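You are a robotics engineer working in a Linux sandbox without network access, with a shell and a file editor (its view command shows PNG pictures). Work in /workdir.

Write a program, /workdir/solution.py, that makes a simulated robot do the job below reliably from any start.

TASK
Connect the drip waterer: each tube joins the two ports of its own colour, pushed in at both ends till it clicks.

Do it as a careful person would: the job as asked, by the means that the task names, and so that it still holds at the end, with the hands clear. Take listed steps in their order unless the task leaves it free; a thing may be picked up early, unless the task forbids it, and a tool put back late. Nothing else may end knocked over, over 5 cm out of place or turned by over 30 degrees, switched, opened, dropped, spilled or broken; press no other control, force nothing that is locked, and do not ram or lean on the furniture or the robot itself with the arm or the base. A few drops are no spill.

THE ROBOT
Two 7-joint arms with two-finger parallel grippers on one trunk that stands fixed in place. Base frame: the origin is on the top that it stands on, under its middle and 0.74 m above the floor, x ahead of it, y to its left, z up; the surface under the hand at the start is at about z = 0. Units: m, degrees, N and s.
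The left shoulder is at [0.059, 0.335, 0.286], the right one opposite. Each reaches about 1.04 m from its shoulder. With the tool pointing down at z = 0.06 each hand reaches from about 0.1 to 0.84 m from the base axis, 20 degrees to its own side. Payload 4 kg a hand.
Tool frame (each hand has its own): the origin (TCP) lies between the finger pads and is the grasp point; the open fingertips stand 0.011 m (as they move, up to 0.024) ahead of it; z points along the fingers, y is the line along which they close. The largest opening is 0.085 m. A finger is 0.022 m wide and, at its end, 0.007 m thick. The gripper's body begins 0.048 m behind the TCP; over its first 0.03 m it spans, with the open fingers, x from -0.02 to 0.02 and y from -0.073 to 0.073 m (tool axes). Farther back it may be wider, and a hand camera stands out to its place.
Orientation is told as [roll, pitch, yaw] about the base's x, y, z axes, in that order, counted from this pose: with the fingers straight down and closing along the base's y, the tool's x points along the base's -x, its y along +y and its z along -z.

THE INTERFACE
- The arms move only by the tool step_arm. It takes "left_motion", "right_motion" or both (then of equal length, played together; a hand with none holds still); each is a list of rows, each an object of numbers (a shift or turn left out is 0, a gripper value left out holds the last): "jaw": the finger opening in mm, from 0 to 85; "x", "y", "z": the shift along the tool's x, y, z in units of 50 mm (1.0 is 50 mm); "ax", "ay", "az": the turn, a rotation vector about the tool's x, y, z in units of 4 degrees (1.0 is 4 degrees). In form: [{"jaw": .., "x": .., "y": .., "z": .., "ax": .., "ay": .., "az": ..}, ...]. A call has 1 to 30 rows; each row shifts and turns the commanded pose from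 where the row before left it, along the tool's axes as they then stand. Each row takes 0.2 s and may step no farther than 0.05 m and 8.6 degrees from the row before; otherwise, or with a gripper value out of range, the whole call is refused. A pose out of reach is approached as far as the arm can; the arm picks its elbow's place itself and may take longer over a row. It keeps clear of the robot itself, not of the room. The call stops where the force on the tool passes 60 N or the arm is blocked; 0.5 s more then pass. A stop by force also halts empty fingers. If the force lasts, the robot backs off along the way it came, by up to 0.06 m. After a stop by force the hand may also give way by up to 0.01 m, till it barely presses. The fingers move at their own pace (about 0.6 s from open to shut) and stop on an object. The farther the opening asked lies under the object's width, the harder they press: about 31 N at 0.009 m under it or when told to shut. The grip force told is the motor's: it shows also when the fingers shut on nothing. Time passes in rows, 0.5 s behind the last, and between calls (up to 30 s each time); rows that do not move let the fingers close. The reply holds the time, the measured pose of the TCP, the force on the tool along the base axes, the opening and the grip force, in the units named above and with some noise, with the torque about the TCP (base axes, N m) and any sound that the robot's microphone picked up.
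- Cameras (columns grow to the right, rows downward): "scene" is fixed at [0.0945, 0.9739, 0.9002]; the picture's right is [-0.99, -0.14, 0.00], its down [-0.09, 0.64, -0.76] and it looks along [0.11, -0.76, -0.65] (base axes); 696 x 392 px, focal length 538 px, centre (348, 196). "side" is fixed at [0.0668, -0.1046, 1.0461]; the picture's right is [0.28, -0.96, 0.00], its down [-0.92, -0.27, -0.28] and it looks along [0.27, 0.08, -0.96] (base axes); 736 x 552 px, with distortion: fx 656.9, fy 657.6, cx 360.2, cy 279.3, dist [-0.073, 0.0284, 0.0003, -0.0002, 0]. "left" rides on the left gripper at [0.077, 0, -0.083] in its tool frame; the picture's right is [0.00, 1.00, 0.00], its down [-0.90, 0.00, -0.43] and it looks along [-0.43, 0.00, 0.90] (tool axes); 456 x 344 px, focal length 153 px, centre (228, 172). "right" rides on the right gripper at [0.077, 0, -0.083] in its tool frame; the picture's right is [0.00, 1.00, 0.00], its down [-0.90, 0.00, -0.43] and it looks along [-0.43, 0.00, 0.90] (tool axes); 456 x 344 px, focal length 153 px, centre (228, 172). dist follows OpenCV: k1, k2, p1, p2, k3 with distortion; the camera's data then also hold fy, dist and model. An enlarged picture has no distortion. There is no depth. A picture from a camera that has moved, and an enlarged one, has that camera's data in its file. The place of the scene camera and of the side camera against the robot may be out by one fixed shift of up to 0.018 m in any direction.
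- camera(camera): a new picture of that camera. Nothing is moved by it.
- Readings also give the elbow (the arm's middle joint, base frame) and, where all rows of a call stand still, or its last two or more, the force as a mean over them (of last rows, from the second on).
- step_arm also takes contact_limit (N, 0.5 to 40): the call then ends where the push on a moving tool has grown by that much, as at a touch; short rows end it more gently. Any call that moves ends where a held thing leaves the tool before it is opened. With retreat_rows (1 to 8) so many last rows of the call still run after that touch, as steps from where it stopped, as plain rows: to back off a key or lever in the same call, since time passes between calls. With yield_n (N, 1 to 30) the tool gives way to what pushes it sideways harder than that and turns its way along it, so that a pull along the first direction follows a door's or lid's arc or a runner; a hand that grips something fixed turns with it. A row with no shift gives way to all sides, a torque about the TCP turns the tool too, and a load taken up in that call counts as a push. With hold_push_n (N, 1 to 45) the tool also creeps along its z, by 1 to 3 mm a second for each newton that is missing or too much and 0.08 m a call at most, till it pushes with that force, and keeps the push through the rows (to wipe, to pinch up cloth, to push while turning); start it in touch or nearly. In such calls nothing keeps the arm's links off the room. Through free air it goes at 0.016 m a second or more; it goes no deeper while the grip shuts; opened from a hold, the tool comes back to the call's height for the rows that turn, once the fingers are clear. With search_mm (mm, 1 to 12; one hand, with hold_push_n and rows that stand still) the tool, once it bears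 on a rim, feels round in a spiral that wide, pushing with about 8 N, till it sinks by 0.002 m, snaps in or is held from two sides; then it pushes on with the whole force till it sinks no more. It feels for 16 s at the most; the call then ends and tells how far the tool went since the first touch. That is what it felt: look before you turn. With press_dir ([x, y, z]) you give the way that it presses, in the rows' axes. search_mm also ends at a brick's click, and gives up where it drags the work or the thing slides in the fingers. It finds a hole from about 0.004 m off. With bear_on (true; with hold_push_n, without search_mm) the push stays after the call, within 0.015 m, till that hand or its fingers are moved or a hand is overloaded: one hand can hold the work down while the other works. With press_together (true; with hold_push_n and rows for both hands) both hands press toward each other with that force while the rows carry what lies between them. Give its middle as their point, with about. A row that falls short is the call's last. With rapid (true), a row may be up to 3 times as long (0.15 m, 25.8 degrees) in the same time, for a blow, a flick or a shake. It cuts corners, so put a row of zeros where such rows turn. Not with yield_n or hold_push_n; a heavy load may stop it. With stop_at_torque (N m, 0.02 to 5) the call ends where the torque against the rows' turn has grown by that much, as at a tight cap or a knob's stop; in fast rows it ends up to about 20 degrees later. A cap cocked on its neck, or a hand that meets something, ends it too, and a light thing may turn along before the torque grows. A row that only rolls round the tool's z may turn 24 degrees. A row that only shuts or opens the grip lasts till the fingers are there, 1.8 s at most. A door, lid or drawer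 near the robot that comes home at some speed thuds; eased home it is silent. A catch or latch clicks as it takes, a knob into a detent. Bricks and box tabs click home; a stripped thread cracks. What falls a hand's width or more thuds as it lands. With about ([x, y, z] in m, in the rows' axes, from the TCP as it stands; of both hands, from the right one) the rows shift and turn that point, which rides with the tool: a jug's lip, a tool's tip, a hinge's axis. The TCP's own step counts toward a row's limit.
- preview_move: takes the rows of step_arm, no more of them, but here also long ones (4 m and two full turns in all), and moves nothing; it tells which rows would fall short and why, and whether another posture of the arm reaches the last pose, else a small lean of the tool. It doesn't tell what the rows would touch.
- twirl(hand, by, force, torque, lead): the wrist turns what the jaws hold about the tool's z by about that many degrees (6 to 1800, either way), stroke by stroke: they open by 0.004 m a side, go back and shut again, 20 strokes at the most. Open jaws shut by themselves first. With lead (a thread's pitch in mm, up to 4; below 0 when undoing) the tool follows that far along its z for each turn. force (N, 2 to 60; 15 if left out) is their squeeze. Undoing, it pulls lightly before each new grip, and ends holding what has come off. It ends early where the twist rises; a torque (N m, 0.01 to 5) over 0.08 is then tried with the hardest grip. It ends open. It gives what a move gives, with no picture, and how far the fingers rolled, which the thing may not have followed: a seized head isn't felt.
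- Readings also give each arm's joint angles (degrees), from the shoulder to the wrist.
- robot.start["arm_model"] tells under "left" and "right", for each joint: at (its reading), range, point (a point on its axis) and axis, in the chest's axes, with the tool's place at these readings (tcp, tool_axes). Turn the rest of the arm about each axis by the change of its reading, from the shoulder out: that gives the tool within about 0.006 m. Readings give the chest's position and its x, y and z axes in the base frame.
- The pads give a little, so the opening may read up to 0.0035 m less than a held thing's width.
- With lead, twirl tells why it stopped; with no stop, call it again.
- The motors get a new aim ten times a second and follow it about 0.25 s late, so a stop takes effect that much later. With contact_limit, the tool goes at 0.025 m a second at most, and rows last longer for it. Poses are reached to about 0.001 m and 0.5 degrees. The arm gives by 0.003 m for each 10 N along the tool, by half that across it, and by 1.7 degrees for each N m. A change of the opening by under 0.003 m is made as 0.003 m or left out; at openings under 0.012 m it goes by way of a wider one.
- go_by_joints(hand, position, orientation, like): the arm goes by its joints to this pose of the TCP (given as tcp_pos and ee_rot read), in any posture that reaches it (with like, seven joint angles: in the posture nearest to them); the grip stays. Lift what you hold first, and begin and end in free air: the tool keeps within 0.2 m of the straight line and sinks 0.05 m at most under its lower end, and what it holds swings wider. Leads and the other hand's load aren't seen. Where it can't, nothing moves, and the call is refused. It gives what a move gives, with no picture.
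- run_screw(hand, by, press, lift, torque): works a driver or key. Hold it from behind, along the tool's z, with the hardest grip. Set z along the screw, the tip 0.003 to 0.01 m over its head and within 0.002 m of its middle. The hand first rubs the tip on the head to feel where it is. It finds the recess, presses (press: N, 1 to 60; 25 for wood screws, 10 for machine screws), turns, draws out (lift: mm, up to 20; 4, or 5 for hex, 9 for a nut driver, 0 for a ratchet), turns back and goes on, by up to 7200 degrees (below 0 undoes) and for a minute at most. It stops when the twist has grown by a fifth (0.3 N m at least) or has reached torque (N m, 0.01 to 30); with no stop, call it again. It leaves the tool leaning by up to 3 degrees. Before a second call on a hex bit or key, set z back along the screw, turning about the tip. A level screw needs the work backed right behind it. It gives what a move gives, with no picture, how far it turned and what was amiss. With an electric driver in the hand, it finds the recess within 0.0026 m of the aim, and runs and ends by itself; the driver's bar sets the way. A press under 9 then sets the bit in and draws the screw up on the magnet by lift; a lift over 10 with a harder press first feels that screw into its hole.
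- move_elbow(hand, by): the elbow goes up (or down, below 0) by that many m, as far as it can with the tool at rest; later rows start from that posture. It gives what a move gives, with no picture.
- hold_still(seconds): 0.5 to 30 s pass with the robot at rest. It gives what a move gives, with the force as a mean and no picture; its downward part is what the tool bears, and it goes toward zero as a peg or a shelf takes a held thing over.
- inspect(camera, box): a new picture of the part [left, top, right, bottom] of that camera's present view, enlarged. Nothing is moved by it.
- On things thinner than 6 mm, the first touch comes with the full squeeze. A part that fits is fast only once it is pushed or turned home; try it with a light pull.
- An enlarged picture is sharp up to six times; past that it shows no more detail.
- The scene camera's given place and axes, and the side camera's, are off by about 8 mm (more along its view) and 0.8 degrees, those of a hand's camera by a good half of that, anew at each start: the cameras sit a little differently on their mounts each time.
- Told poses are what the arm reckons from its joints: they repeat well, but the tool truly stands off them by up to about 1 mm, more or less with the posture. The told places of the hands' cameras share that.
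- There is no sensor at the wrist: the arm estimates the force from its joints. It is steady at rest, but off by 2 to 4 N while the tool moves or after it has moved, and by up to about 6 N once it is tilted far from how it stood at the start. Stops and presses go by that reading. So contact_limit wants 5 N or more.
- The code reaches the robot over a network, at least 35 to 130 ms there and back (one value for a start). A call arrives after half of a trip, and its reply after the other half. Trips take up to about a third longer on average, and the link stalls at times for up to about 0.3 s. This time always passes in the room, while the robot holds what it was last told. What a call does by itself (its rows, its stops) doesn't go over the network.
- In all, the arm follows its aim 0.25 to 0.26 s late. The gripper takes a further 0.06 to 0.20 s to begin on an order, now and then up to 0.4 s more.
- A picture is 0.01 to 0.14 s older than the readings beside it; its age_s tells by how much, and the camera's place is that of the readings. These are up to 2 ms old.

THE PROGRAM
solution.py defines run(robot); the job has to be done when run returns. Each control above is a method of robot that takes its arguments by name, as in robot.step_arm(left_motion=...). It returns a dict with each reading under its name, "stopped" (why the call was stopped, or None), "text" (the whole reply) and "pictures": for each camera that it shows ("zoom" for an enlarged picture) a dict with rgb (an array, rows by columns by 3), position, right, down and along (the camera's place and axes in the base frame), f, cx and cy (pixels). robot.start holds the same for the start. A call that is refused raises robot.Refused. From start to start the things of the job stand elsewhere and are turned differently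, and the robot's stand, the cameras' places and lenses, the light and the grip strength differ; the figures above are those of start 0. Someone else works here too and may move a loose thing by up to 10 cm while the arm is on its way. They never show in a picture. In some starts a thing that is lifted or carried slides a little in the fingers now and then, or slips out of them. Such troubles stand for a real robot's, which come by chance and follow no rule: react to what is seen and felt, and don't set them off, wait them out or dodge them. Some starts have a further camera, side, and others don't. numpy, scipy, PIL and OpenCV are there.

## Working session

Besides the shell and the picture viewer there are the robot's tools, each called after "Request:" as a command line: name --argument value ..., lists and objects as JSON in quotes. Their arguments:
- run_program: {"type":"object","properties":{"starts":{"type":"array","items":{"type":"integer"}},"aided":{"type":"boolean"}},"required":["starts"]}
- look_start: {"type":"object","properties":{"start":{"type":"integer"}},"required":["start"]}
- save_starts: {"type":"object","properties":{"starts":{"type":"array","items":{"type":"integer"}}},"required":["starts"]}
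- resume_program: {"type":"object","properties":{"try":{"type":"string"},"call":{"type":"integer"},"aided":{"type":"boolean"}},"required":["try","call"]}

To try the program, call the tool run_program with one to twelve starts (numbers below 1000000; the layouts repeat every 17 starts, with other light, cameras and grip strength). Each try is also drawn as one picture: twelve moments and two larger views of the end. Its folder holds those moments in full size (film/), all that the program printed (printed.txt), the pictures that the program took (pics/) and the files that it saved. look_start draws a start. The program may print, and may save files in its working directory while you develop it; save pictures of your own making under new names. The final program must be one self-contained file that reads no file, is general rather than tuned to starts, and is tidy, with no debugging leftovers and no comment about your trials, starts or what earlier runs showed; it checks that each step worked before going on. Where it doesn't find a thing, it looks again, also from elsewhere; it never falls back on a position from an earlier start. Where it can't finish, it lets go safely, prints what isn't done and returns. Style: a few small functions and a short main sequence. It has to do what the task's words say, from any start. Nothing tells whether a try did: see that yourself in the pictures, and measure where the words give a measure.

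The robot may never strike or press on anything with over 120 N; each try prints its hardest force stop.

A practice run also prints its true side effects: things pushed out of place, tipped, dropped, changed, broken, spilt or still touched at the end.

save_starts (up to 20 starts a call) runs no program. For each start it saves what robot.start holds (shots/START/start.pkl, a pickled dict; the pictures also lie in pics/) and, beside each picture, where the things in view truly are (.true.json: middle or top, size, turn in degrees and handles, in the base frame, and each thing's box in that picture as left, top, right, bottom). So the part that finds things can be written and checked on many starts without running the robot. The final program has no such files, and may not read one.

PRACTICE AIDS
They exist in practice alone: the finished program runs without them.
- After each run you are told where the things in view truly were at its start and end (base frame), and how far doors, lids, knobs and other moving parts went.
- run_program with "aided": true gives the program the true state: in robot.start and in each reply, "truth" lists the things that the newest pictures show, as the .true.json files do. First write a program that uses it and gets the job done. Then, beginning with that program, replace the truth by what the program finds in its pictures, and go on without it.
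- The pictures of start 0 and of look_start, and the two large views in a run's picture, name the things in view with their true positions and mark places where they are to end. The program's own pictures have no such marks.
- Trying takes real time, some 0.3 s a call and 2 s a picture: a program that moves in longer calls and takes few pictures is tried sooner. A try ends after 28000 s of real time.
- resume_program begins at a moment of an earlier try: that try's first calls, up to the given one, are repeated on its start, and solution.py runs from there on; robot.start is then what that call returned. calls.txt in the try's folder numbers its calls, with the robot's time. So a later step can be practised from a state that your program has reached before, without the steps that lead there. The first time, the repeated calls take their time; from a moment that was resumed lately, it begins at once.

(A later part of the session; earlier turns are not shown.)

View /workdir/tmp/a.png

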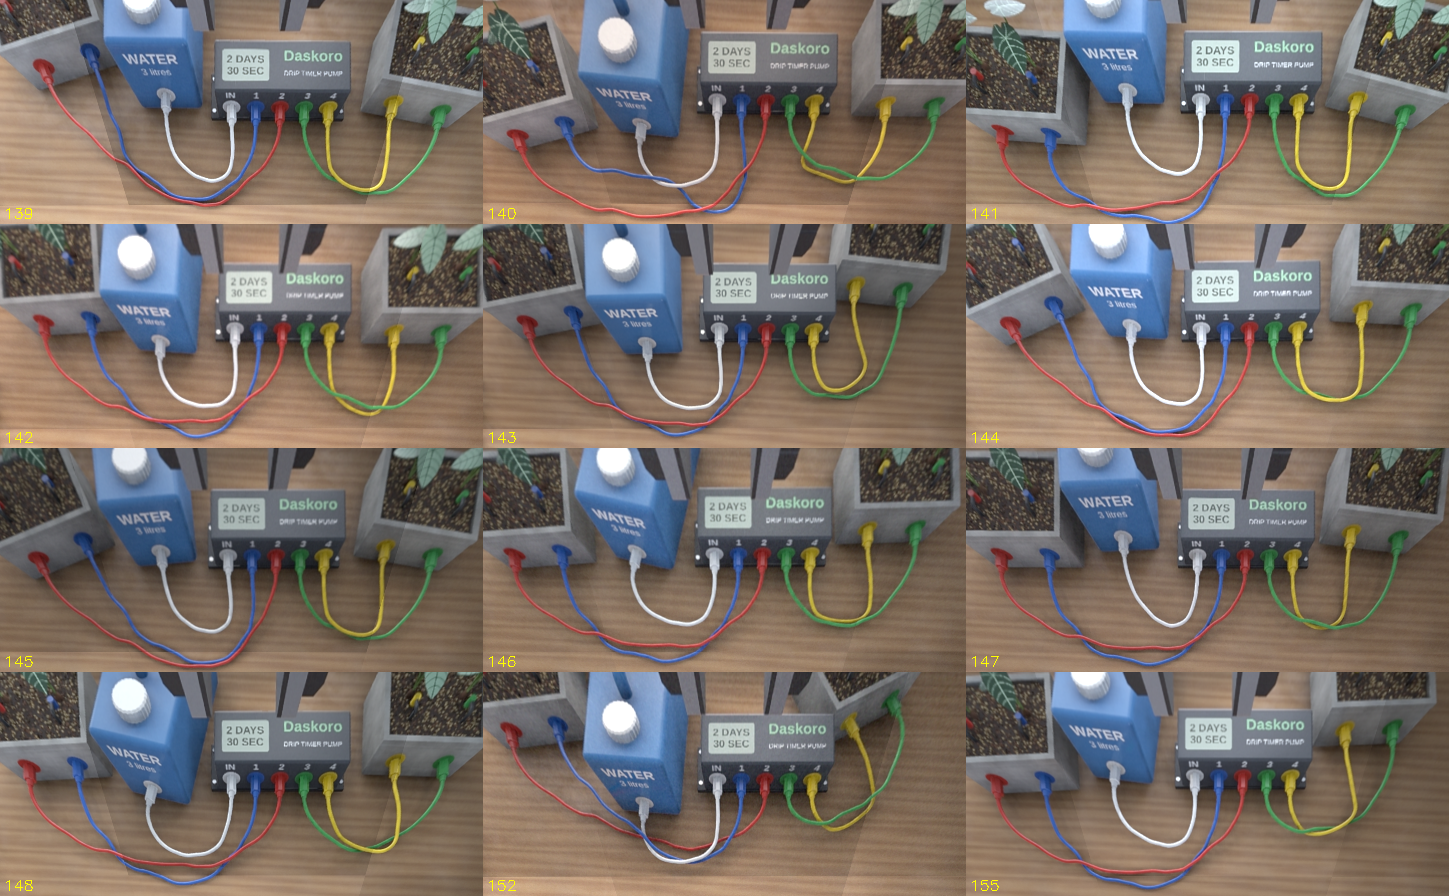

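Request:
run_program --starts '[149,150,151,153,154,172,160,169,165,189,186,161]'

```text
start 149: the program ran to its end; ended at 744 s after 492 calls; force stops 0; side effects: none; picture: runs/041_start149/film.png
truly, at the start (base frame, m): red tube middle [0.265, 0.091, 0.003]; red coupler middle [0.278, 0.37, 0.007], turned -5.0 degrees; red coupler middle [0.253, -0.188, 0.007], turned -5.0 degrees; blue tube middle [0.345, 0.008, 0.003]; blue coupler middle [0.347, 0.257, 0.007], turned -2.0 degrees; blue coupler middle [0.314, -0.238, 0.007], turned -20.0 degrees; green tube middle [0.297, -0.145, 0.004]; green coupler middle [0.317, 0.038, 0.007], turned -4.0 degrees; green coupler middle [0.279, -0.328, 0.007], turned -5.0 degrees; yellow tube middle [0.377, -0.231, 0.004]; yellow coupler middle [0.431, -0.086, 0.007], turned -22.0 degrees; yellow coupler middle [0.323, -0.375, 0.007], turned -22.0 degrees; white tube middle [0.384, 0.168, 0.004]; white coupler middle [0.398, 0.312, 0.007], turned -7.0 degrees; white coupler middle [0.369, 0.024, 0.007], turned -7.0 degrees; silver dragon planter middle [0.514, -0.295, 0.077], turned -95.0 degrees
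truly, at the end (base frame, m): red tube middle [0.404, 0.145, 0.018]; red coupler middle [0.546, 0.341, 0.036], turned -85.0 degrees; red coupler middle [0.469, -0.055, 0.036], turned -89.0 degrees; blue tube middle [0.405, 0.127, 0.015]; blue coupler middle [0.559, 0.262, 0.036], turned 100.0 degrees; blue coupler middle [0.469, -0.015, 0.036], turned -52.0 degrees; green tube middle [0.373, -0.209, 0.025]; green coupler middle [0.47, -0.095, 0.036], turned -121.0 degrees; green coupler middle [0.435, -0.328, 0.036], turned -94.0 degrees; yellow tube middle [0.377, -0.19, 0.021]; yellow coupler middle [0.469, -0.135, 0.036], turned -154.0 degrees; yellow coupler middle [0.442, -0.248, 0.036], turned -94.0 degrees; white tube middle [0.385, 0.072, 0.024]; white coupler middle [0.447, 0.136, 0.036], turned -92.0 degrees; white coupler middle [0.469, 0.025, 0.036], turned 90.0 degrees
Every tube has clicked home at both ends.

start 150: the program ran to its end; ended at 808 s after 531 calls; force stops 0; side effects: none; picture: runs/041_start150/film.png
truly, at the start (base frame, m): red tube middle [0.233, -0.074, 0.003]; red coupler middle [0.228, 0.206, 0.007], turned -1.0 degrees; red coupler middle [0.239, -0.353, 0.007], turned -1.0 degrees; blue tube middle [0.358, 0.051, 0.005]; blue coupler middle [0.307, 0.295, 0.007], turned 4.0 degrees; blue coupler middle [0.435, -0.185, 0.008], turned 116.0 degrees; green tube middle [0.287, -0.077, 0.004]; green coupler middle [0.318, 0.104, 0.007], turned -11.0 degrees; green coupler middle [0.256, -0.259, 0.007], turned -11.0 degrees; yellow tube middle [0.371, -0.204, 0.004]; yellow coupler middle [0.423, -0.059, 0.007], turned -31.0 degrees; yellow coupler middle [0.32, -0.35, 0.007], turned -23.0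 degrees; white tube middle [0.434, 0.264, 0.004]; white coupler middle [0.413, 0.407, 0.007], turned 7.0 degrees; white coupler middle [0.454, 0.121, 0.007], turned 7.0 degrees; silver dragon planter middle [0.54, -0.278, 0.077], turned -89.0 degrees
truly, at the end (base frame, m): red tube middle [0.367, 0.141, 0.017]; red coupler middle [0.474, 0.349, 0.036], turned -81.0 degrees; red coupler middle [0.469, -0.055, 0.036], turned -86.0 degrees; blue tube middle [0.368, 0.115, 0.015]; blue coupler middle [0.488, 0.27, 0.036], turned 102.0 degrees; blue coupler middle [0.469, -0.015, 0.036], turned 90.0 degrees; green tube middle [0.387, -0.212, 0.025]; green coupler middle [0.469, -0.095, 0.036], turned 143.0 degrees; green coupler middle [0.466, -0.32, 0.036], turned -88.0 degrees; yellow tube middle [0.388, -0.194, 0.021]; yellow coupler middle [0.47, -0.135, 0.036], turned -134.0 degrees; yellow coupler middle [0.464, -0.24, 0.036], turned -88.0 degrees; white tube middle [0.398, 0.085, 0.025]; white coupler middle [0.47, 0.156, 0.035], turned -99.0 degrees; white coupler middle [0.469, 0.025, 0.036], turned 19.0 degrees
Every tube has clicked home at both ends.

start 151: the program ran to its end; ended at 922 s after 622 calls; force stops 0; side effects: none; picture: runs/041_start151/film.png
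truly, at the start (base frame, m): red tube middle [0.262, 0.133, 0.005]; red coupler middle [0.296, 0.41, 0.007], turned -9.0 degrees; red coupler middle [0.226, -0.144, 0.007], turned -11.0 degrees; blue tube middle [0.249, -0.068, 0.003]; blue coupler middle [0.209, 0.178, 0.007], turned 5.0 degrees; blue coupler middle [0.278, -0.315, 0.007], turned 8.0 degrees; green tube middle [0.377, -0.2, 0.004]; green coupler middle [0.439, -0.029, 0.007], turned -13.0 degrees; green coupler middle [0.318, -0.372, 0.007], turned -9.0 degrees; yellow tube middle [0.375, -0.187, 0.006]; yellow coupler middle [0.379, -0.032, 0.007], turned -8.0 degrees; yellow coupler middle [0.378, -0.341, 0.007], turned 146.0 degrees; white tube middle [0.354, 0.209, 0.004]; white coupler middle [0.357, 0.354, 0.007], turned -3.0 degrees; white coupler middle [0.35, 0.065, 0.007], turned -3.0 degrees; silver dragon planter middle [0.512, -0.278, 0.077], turned -105.0 degrees
truly, at the end (base frame, m): red tube middle [0.392, 0.141, 0.017]; red coupler middle [0.525, 0.345, 0.036], turned -75.0 degrees; red coupler middle [0.469, -0.055, 0.036], turned -86.0 degrees; blue tube middle [0.4, 0.124, 0.015]; blue coupler middle [0.548, 0.268, 0.036], turned 108.0 degrees; blue coupler middle [0.469, -0.015, 0.036], turned 25.0 degrees; green tube middle [0.365, -0.188, 0.018]; green coupler middle [0.47, -0.095, 0.036], turned -143.0 degrees; green coupler middle [0.429, -0.297, 0.036], turned -105.0 degrees; yellow tube middle [0.378, -0.173, 0.024]; yellow coupler middle [0.469, -0.135, 0.036], turned 95.0 degrees; yellow coupler middle [0.449, -0.22, 0.036], turned -104.0 degrees; white tube middle [0.397, 0.08, 0.026]; white coupler middle [0.47, 0.148, 0.036], turned -93.0 degrees; white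 coupler middle [0.469, 0.025, 0.036], turned 41.0 degrees
Setback: the fingers met something on their way down
Setback: the fingers met something on their way down
Every tube has clicked home at both ends.

start 153: the program ran to its end; ended at 816 s after 551 calls; force stops 0; side effects: none; picture: runs/041_start153/film.png
truly, at the start (base frame, m): red tube middle [0.183, 0.018, 0.003]; red coupler middle [0.209, 0.297, 0.007], turned -7.0 degrees; red coupler middle [0.157, -0.26, 0.007], turned -7.0 degrees; blue tube middle [0.265, -0.01, 0.003]; blue coupler middle [0.286, 0.239, 0.007], turned -7.0 degrees; blue coupler middle [0.244, -0.258, 0.007], turned -7.0 degrees; green tube middle [0.349, -0.223, 0.004]; green coupler middle [0.324, -0.04, 0.007], turned 6.0 degrees; green coupler middle [0.375, -0.406, 0.007], turned 6.0 degrees; yellow tube middle [0.407, -0.216, 0.004]; yellow coupler middle [0.365, -0.067, 0.007], turned 15.0 degrees; yellow coupler middle [0.449, -0.365, 0.007], turned 15.0 degrees; white tube middle [0.346, 0.234, 0.004]; white coupler middle [0.293, 0.368, 0.007], turned 20.0 degrees; white coupler middle [0.398, 0.099, 0.007], turned 20.0 degrees; water canister middle [0.621, 0.134, 0.083], turned -98.0 degrees
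truly, at the end (base frame, m): red tube middle [0.355, 0.135, 0.017]; red coupler middle [0.454, 0.343, 0.036], turned -79.0 degrees; red coupler middle [0.469, -0.055, 0.036], turned 77.0 degrees; blue tube middle [0.357, 0.113, 0.015]; blue coupler middle [0.47, 0.265, 0.036], turned -77.0 degrees; blue coupler middle [0.469, -0.015, 0.036], turned 117.0 degrees; green tube middle [0.406, -0.224, 0.027]; green coupler middle [0.47, -0.095, 0.036], turned 121.0 degrees; green coupler middle [0.492, -0.331, 0.036], turned -78.0 degrees; yellow tube middle [0.396, -0.207, 0.022]; yellow coupler middle [0.47, -0.135, 0.036], turned 153.0 degrees; yellow coupler middle [0.475, -0.253, 0.036], turned -75.0 degrees; white tube middle [0.411, 0.091, 0.027]; white coupler middle [0.496, 0.151, 0.036], turned -101.0 degrees; white coupler middle [0.469, 0.025, 0.036], turned 3.0 degrees
Setback: the red coupler did not click home
Every tube has clicked home at both ends.

start 154: the program ran to its end; ended at 742 s after 523 calls; force stops 0; side effects: none; picture: runs/041_start154/film.png
truly, at the start (base frame, m): red tube middle [0.222, -0.002, 0.003]; red coupler middle [0.22, 0.277, 0.007], turned -2.0 degrees; red coupler middle [0.223, -0.282, 0.007], turned -2.0 degrees; blue tube middle [0.314, 0.079, 0.005]; blue coupler middle [0.287, 0.325, 0.007], turned -9.0 degrees; blue coupler middle [0.412, -0.14, 0.008], turned 134.0 degrees; green tube middle [0.305, -0.12, 0.004]; green coupler middle [0.336, 0.062, 0.007], turned -7.0 degrees; green coupler middle [0.275, -0.302, 0.007], turned -9.0 degrees; yellow tube middle [0.359, -0.189, 0.004]; yellow coupler middle [0.369, -0.035, 0.007], turned -17.0 degrees; yellow coupler middle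 [0.348, -0.343, 0.007], turned -7.0 degrees; white tube middle [0.368, 0.257, 0.004]; white coupler middle [0.358, 0.401, 0.007], turned 3.0 degrees; white coupler middle [0.378, 0.113, 0.007], turned 3.0 degrees; silver dragon planter middle [0.499, -0.298, 0.077], turned -107.0 degrees
truly, at the end (base frame, m): red tube middle [0.36, 0.139, 0.018]; red coupler middle [0.461, 0.349, 0.036], turned -76.0 degrees; red coupler middle [0.469, -0.055, 0.036], turned 70.0 degrees; blue tube middle [0.362, 0.116, 0.015]; blue coupler middle [0.478, 0.271, 0.036], turned 104.0 degrees; blue coupler middle [0.469, -0.015, 0.036], turned 89.0 degrees; green tube middle [0.361, -0.194, 0.018]; green coupler middle [0.469, -0.095, 0.035], turned -178.0 degrees; green coupler middle [0.415, -0.314, 0.036], turned -110.0 degrees; yellow tube middle [0.374, -0.178, 0.023]; yellow coupler middle [0.469, -0.135, 0.036], turned -137.0 degrees; yellow coupler middle [0.439, -0.238, 0.036], turned -106.0 degrees; white tube middle [0.394, 0.077, 0.025]; white coupler middle [0.467, 0.143, 0.036], turned -92.0 degrees; white coupler middle [0.469, 0.025, 0.036], turned 89.0 degrees
Every tube has clicked home at both ends.

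start 172: the program ran to its end; ended at 1139 s after 762 calls; force stops 0; side effects: none; picture: runs/041_start172/film.png
truly, at the start (base frame, m): red tube middle [0.286, 0.124, 0.003]; red coupler middle [0.341, 0.398, 0.007], turned -13.0 degrees; red coupler middle [0.231, -0.15, 0.007], turned -13.0 degrees; blue tube middle [0.414, -0.04, 0.003]; blue coupler middle [0.418, 0.209, 0.007], turned -3.0 degrees; blue coupler middle [0.409, -0.29, 0.007], turned -3.0 degrees; green tube middle [0.443, -0.046, 0.004]; green coupler middle [0.43, 0.138, 0.007], turned 3.0 degrees; green coupler middle [0.457, -0.23, 0.007], turned 3.0 degrees; yellow tube middle [0.378, -0.216, 0.004]; yellow coupler middle [0.375, -0.061, 0.007], turned 0.0 degrees; yellow coupler middle [0.382, -0.37, 0.007], turned 0.0 degrees; white tube middle [0.383, 0.171, 0.004]; white coupler middle [0.379, 0.315, 0.007], turned 0.0 degrees; white coupler middle [0.386, 0.027, 0.007], turned 0.0 degrees; water canister middle [0.607, 0.143, 0.083], turned -97.0 degrees
truly, at the end (base frame, m): red tube middle [0.364, 0.145, 0.018]; red coupler middle [0.461, 0.355, 0.036], turned -83.0 degrees; red coupler middle [0.469, -0.055, 0.036], turned 33.0 degrees; blue tube middle [0.358, 0.128, 0.014]; blue coupler middle [0.465, 0.275, 0.036], turned -87.0 degrees; blue coupler middle [0.469, -0.015, 0.036], turned -42.0 degrees; green tube middle [0.435, -0.217, 0.02]; green coupler middle [0.469, -0.095, 0.035], turned 169.0 degrees; green coupler middle [0.551, -0.309, 0.036], turned -88.0 degrees; yellow tube middle [0.437, -0.206, 0.024]; yellow coupler middle [0.47, -0.135, 0.036], turned 120.0 degrees; yellow coupler middle [0.549, -0.23, 0.036], turned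 -73.0 degrees; white tube middle [0.405, 0.092, 0.026]; white coupler middle [0.482, 0.158, 0.036], turned -99.0 degrees; white coupler middle [0.469, 0.025, 0.036], turned 42.0 degrees
Setback: the fingers shut to 4.5 mm
Setback: the fingers met something on their way down
Setback: the fingers met something on their way down
Setback: the fingers shut to 4.7 mm
Every tube has clicked home at both ends.

start 160: the program ran to its end; ended at 943 s after 619 calls; force stops 0; side effects: none; picture: runs/041_start160/film.png
truly, at the start (base frame, m): red tube middle [0.19, 0.05, 0.003]; red coupler middle [0.142, 0.326, 0.007], turned 8.0 degrees; red coupler middle [0.238, -0.225, 0.007], turned 8.0 degrees; blue tube middle [0.366, 0.148, 0.003]; blue coupler middle [0.424, 0.391, 0.007], turned -15.0 degrees; blue coupler middle [0.308, -0.095, 0.007], turned -16.0 degrees; green tube middle [0.425, -0.081, 0.004]; green coupler middle [0.418, 0.103, 0.007], turned 1.0 degrees; green coupler middle [0.433, -0.265, 0.007], turned 1.0 degrees; yellow tube middle [0.387, -0.214, 0.004]; yellow coupler middle [0.386, -0.059, 0.007], turned -1.0 degrees; yellow coupler middle [0.388, -0.368, 0.007], turned -1.0 degrees; white tube middle [0.309, 0.151, 0.004]; white coupler middle [0.313, 0.296, 0.007], turned -3.0 degrees; white coupler middle [0.305, 0.007, 0.007], turned -3.0 degrees; water canister middle [0.57, 0.152, 0.083], turned -88.0 degrees
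truly, at the end (base frame, m): red tube middle [0.371, 0.14, 0.018]; red coupler middle [0.48, 0.35, 0.036], turned -76.0 degrees; red coupler middle [0.469, -0.055, 0.036], turned -17.0 degrees; blue tube middle [0.372, 0.13, 0.014]; blue coupler middle [0.496, 0.272, 0.036], turned 102.0 degrees; blue coupler middle [0.469, -0.015, 0.036], turned 49.0 degrees; green tube middle [0.422, -0.203, 0.018]; green coupler middle [0.469, -0.095, 0.036], turned -99.0 degrees; green coupler middle [0.539, -0.284, 0.036], turned -94.0 degrees; yellow tube middle [0.437, -0.192, 0.021]; yellow coupler middle [0.47, -0.135, 0.036], turned 100.0 degrees; yellow coupler middle [0.547, -0.205, 0.036], turned 10.0 degrees; white tube middle [0.385, 0.076, 0.026]; white coupler middle [0.445, 0.148, 0.036], turned -91.0 degrees; white coupler middle [0.469, 0.025, 0.036], turned 83.0 degrees
Setback: the right arm found no way: it found no way there; nothing moved
Every tube has clicked home at both ends.

start 169: the program ran to its end; ended at 1014 s after 630 calls; force stops 0; side effects: none; picture: runs/041_start169/film.png
truly, at the start (base frame, m): red tube middle [0.241, 0.073, 0.003]; red coupler middle [0.268, 0.351, 0.007], turned -8.0 degrees; red coupler middle [0.194, -0.202, 0.007], turned -8.0 degrees; blue tube middle [0.239, -0.018, 0.006]; blue coupler middle [0.213, 0.23, 0.007], turned 110.0 degrees; blue coupler middle [0.272, -0.264, 0.007], turned 4.0 degrees; green tube middle [0.369, -0.248, 0.004]; green coupler middle [0.333, -0.067, 0.007], turned 10.0 degrees; green coupler middle [0.405, -0.429, 0.007], turned 10.0 degrees; yellow tube middle [0.439, -0.145, 0.004]; yellow coupler middle [0.451, 0.009, 0.007], turned -6.0 degrees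; yellow coupler middle [0.426, -0.299, 0.007], turned -6.0 degrees; white tube middle [0.241, 0.11, 0.006]; white coupler middle [0.309, 0.237, 0.007], turned 131.0 degrees; white coupler middle [0.177, -0.018, 0.007], turned -23.0 degrees; water canister middle [0.555, 0.14, 0.083], turned -94.0 degrees
truly, at the end (base frame, m): red tube middle [0.424, 0.163, 0.014]; red coupler middle [0.555, 0.372, 0.036], turned -86.0 degrees; red coupler middle [0.469, -0.055, 0.036], turned -149.0 degrees; blue tube middle [0.414, 0.135, 0.029]; blue coupler middle [0.562, 0.292, 0.036], turned 95.0 degrees; blue coupler middle [0.469, -0.015, 0.036], turned -73.0 degrees; green tube middle [0.471, -0.214, 0.028]; green coupler middle [0.47, -0.095, 0.036], turned -152.0 degrees; green coupler middle [0.608, -0.272, 0.036], turned -60.0 degrees; yellow tube middle [0.457, -0.206, 0.021]; yellow coupler middle [0.469, -0.135, 0.036], turned 166.0 degrees; yellow coupler middle [0.57, -0.202, 0.036], turned -58.0 degrees; white tube middle [0.379, 0.079, 0.025]; white coupler middle [0.43, 0.15, 0.036], turned -96.0 degrees; white coupler middle [0.469, 0.025, 0.036], turned 87.0 degrees
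Setback: the blue coupler did not click home
Every tube has clicked home at both ends.

start 165: the program ran to its end; ended at 2348 s after 1472 calls; force stops 0; side effects: none; picture: runs/041_start165/film.png
truly, at the start (base frame, m): red tube middle [0.249, 0.138, 0.004]; red coupler middle [0.246, 0.416, 0.007], turned 4.0 degrees; red coupler middle [0.261, -0.138, 0.007], turned 30.0 degrees; blue tube middle [0.252, -0.029, 0.003]; blue coupler middle [0.287, 0.213, 0.007], turned 1.0 degrees; blue coupler middle [0.215, -0.27, 0.007], turned -2.0 degrees; green tube middle [0.376, -0.071, 0.004]; green coupler middle [0.338, 0.109, 0.007], turned 8.0 degrees; green coupler middle [0.417, -0.251, 0.007], turned 10.0 degrees; yellow tube middle [0.341, -0.188, 0.004]; yellow coupler middle [0.276, -0.05, 0.007], turned 31.0 degrees; yellow coupler middle [0.375, -0.338, 0.007], turned 3.0 degrees; white tube middle [0.373, 0.227, 0.004]; white coupler middle [0.349, 0.37, 0.007], turned 8.0 degrees; white coupler middle [0.396, 0.085, 0.007], turned 8.0 degrees; silver dragon planter middle [0.573, -0.288, 0.077], turned -92.0 degrees
truly, at the end (base frame, m): red tube middle [0.381, 0.15, 0.019]; red coupler middle [0.49, 0.36, 0.036], turned -90.0 degrees; red coupler middle [0.469, -0.055, 0.036], turned -5.0 degrees; blue tube middle [0.373, 0.137, 0.015]; blue coupler middle [0.494, 0.28, 0.036], turned 97.0 degrees; blue coupler middle [0.469, -0.015, 0.036], turned 91.0 degrees; green tube middle [0.405, -0.217, 0.022]; green coupler middle [0.469, -0.095, 0.036], turned -136.0 degrees; green coupler middle [0.496, -0.326, 0.036], turned -91.0 degrees; yellow tube middle [0.369, -0.244, 0.012]; yellow coupler middle [0.341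, -0.161, 0.011], turned -85.0 degrees; yellow coupler middle [0.498, -0.246, 0.036], turned -88.0 degrees; white tube middle [0.391, 0.094, 0.027]; white coupler middle [0.455, 0.158, 0.036], turned -104.0 degrees; white coupler middle [0.469, 0.025, 0.036], turned 90.0 degrees
Setback: the yellow coupler did not click home
Setback: the fingers met something on their way down
Setback: the coupler sits askew in the fingers
Setback: the fingers met something on their way down
Setback: the fingers met something on their way down
Setback: the coupler sits askew in the fingers
Setback: the coupler sits askew in the fingers
Setback: the coupler sits askew in the fingers
Setback: the coupler sits askew in the fingers
Setback: the coupler sits askew in the fingers
Setback: the coupler sits askew in the fingers
Setback: the coupler sits askew in the fingers
Setback: the coupler sits askew in the fingers
Setback: the coupler sits askew in the fingers
Setback: the coupler sits askew in the fingers
Setback: the coupler sits askew in the fingers
Setback: the coupler sits askew in the fingers
Setback: the coupler sits askew in the fingers
Setback: the coupler sits askew in the fingers
Setback: the coupler sits askew in the fingers
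Setback: the coupler sits askew in the fingers
Setback: the coupler sits askew in the fingers
Setback: the coupler sits askew in the fingers
Setback: the coupler sits askew in the fingers
Setback: the coupler sits askew in the fingers
Setback: the coupler sits askew in the fingers
Setback: the coupler sits askew in the fingers
Setback: the coupler sits askew in the fingers
Not done: the yellow tube is not plugged into the pump.

start 189: the program ran to its end; ended at 1087 s after 687 calls; force stops 0; side effects: none; picture: runs/041_start189/film.png
truly, at the start (base frame, m): red tube middle [0.286, 0.123, 0.003]; red coupler middle [0.341, 0.398, 0.007], turned -13.0 degrees; red coupler middle [0.231, -0.15, 0.007], turned -13.0 degrees; blue tube middle [0.414, -0.041, 0.003]; blue coupler middle [0.419, 0.209, 0.007], turned -3.0 degrees; blue coupler middle [0.409, -0.29, 0.007], turned -3.0 degrees; green tube middle [0.443, -0.047, 0.004]; green coupler middle [0.43, 0.137, 0.007], turned 3.0 degrees; green coupler middle [0.457, -0.231, 0.007], turned 3.0 degrees; yellow tube middle [0.378, -0.216, 0.004]; yellow coupler middle [0.375, -0.062, 0.007], turned 0.0 degrees; yellow coupler middle [0.381, -0.371, 0.007], turned 0.0 degrees; white tube middle [0.383, 0.171, 0.004]; white coupler middle [0.379, 0.315, 0.007], turned 0.0 degrees; white coupler middle [0.387, 0.026, 0.007], turned 0.0 degrees; water canister middle [0.607, 0.143, 0.083], turned -97.0 degrees
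truly, at the end (base frame, m): red tube middle [0.364, 0.144, 0.018]; red coupler middle [0.461, 0.355, 0.036], turned -93.0 degrees; red coupler middle [0.469, -0.055, 0.036], turned 28.0 degrees; blue tube middle [0.358, 0.129, 0.014]; blue coupler middle [0.466, 0.275, 0.036], turned -83.0 degrees; blue coupler middle [0.469, -0.015, 0.036], turned -90.0 degrees; green tube middle [0.435, -0.215, 0.019]; green coupler middle [0.469, -0.095, 0.036], turned -92.0 degrees; green coupler middle [0.552, -0.308, 0.036], turned -86.0 degrees; yellow tube middle [0.438, -0.205, 0.025]; yellow coupler middle [0.469, -0.135, 0.036], turned 139.0 degrees; yellow coupler middle [0.55, -0.228, 0.036], turned -87.0 degrees; white tube middle [0.404, 0.091, 0.026]; white coupler middle [0.482, 0.158, 0.035], turned -111.0 degrees; white coupler middle [0.469, 0.025, 0.036], turned 33.0 degrees
Setback: the fingers met something on their way down
Every tube has clicked home at both ends.

start 186: the program ran to its end; ended at 927 s after 573 calls; force stops 0; side effects: none; picture: runs/041_start186/film.png
truly, at the start (base frame, m): red tube middle [0.241, 0.073, 0.003]; red coupler middle [0.268, 0.351, 0.007], turned -8.0 degrees; red coupler middle [0.194, -0.202, 0.007], turned -8.0 degrees; blue tube middle [0.239, -0.018, 0.006]; blue coupler middle [0.213, 0.23, 0.007], turned 110.0 degrees; blue coupler middle [0.272, -0.264, 0.007], turned 4.0 degrees; green tube middle [0.369, -0.248, 0.004]; green coupler middle [0.333, -0.067, 0.007], turned 10.0 degrees; green coupler middle [0.405, -0.429, 0.007], turned 10.0 degrees; yellow tube middle [0.439, -0.145, 0.004]; yellow coupler middle [0.451, 0.009, 0.007], turned -6.0 degrees; yellow coupler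 middle [0.426, -0.299, 0.007], turned -6.0 degrees; white tube middle [0.241, 0.11, 0.006]; white coupler middle [0.309, 0.237, 0.007], turned 131.0 degrees; white coupler middle [0.177, -0.018, 0.007], turned -23.0 degrees; water canister middle [0.555, 0.14, 0.083], turned -94.0 degrees
truly, at the end (base frame, m): red tube middle [0.422, 0.159, 0.014]; red coupler middle [0.556, 0.369, 0.036], turned -81.0 degrees; red coupler middle [0.469, -0.055, 0.036], turned -30.0 degrees; blue tube middle [0.417, 0.134, 0.03]; blue coupler middle [0.568, 0.29, 0.036], turned 98.0 degrees; blue coupler middle [0.469, -0.015, 0.036], turned -38.0 degrees; green tube middle [0.466, -0.214, 0.029]; green coupler middle [0.469, -0.095, 0.036], turned -180.0 degrees; green coupler middle [0.602, -0.277, 0.036], turned -64.0 degrees; yellow tube middle [0.455, -0.206, 0.022]; yellow coupler middle [0.469, -0.135, 0.036], turned -45.0 degrees; yellow coupler middle [0.568, -0.205, 0.036], turned -62.0 degrees; white tube middle [0.379, 0.079, 0.026]; white coupler middle [0.43, 0.15, 0.036], turned -95.0 degrees; white coupler middle [0.469, 0.025, 0.036], turned 89.0 degrees
Every tube has clicked home at both ends.

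start 161: the program ran to its end; ended at 971 s after 615 calls; force stops 0; side effects: none; picture: runs/041_start161/film.png
truly, at the start (base frame, m): red tube middle [0.278, 0.136, 0.003]; red coupler middle [0.225, 0.41, 0.007], turned 12.0 degrees; red coupler middle [0.296, -0.142, 0.007], turned -8.0 degrees; blue tube middle [0.262, -0.067, 0.003]; blue coupler middle [0.262, 0.182, 0.007], turned -2.0 degrees; blue coupler middle [0.262, -0.317, 0.007], turned -2.0 degrees; green tube middle [0.381, -0.145, 0.004]; green coupler middle [0.318, 0.028, 0.007], turned 21.0 degrees; green coupler middle [0.445, -0.317, 0.007], turned 22.0 degrees; yellow tube middle [0.365, -0.189, 0.006]; yellow coupler middle [0.408, -0.041, 0.008], turned 68.0 degrees; yellow coupler middle [0.348, -0.342, 0.007], turned -7.0 degrees; white tube middle [0.395, 0.09, 0.004]; white coupler middle [0.36, 0.23, 0.007], turned 9.0 degrees; white coupler middle [0.43, -0.051, 0.007], turned 7.0 degrees; water canister middle [0.601, 0.134, 0.083], turned -94.0 degrees
truly, at the end (base frame, m): red tube middle [0.368, 0.13, 0.015]; red coupler middle [0.481, 0.341, 0.036], turned -67.0 degrees; red coupler middle [0.469, -0.055, 0.036], turned -87.0 degrees; blue tube middle [0.38, 0.125, 0.015]; blue coupler middle [0.514, 0.268, 0.036], turned 115.0 degrees; blue coupler middle [0.469, -0.015, 0.036], turned 70.0 degrees; green tube middle [0.404, -0.214, 0.021]; green coupler middle [0.47, -0.095, 0.036], turned 151.0 degrees; green coupler middle [0.497, -0.322, 0.036], turned -92.0 degrees; yellow tube middle [0.407, -0.201, 0.024]; yellow coupler middle [0.469, -0.135, 0.035], turned -168.0 degrees; yellow coupler middle [0.501, -0.242, 0.036], turned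 -92.0 degrees; white tube middle [0.398, 0.08, 0.025]; white coupler middle [0.473, 0.142, 0.035], turned -108.0 degrees; white coupler middle [0.469, 0.025, 0.036], turned -38.0 degrees
Setback: the white coupler did not click home
Every tube has clicked home at both ends.
```

```bash
cd /workdir; ls; ls runs | tail -30; wc -l p1.py p2.py p3.py solution.py
```

```text
build.sh
core.py
core2.py
dbg.py
ed.py
final.sh
lg.sh
lib0.py
main_t.py
mont.py
p1.py
p2.py
p3.py
pics
runs
shots
sm.sh
solution.py
start0
t_16.py
t_a.py
t_cal.py
t_cal2.py
t_cast.py
t_col.py
t_cont.py
t_corner.py
t_crowd.py
t_dim.py
t_ends.py
t_flip.py
t_hold.py
t_hold2.py
t_hop.py
t_jump.py
t_lay.py
t_leaf.py
t_lint.py
t_lone.py
t_lone2.py
t_map.py
t_mend.py
t_mirror.py
t_open.py
t_pano.py
t_pics.py
t_pl.py
t_plan.py
t_push.py
t_reach.py
t_relay.py
t_rim.py
t_ring.py
t_state.py
t_stress.py
t_sur.py
t_svc.py
t_top.py
t_veil.py
t_wb.py
t_yaw.py
tmp
tools_geo.py
tools_io.py
tools_kin.py
tools_montage.py
tools_run.py
037_start135
038_start135
039_start126
039_start131
039_start133
039_start135
040_start139
040_start140
040_start141
040_start142
040_start143
040_start144
040_start145
040_start146
040_start147
040_start148
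040_start152
040_start155
041_start149
041_start150
041_start151
041_start153
041_start154
041_start160
041_start161
041_start165
041_start169
041_start172
041_start186
041_start189
   519 p1.py
   174 p2.py
   686 p3.py
  1347 solution.py
  2726 total
```

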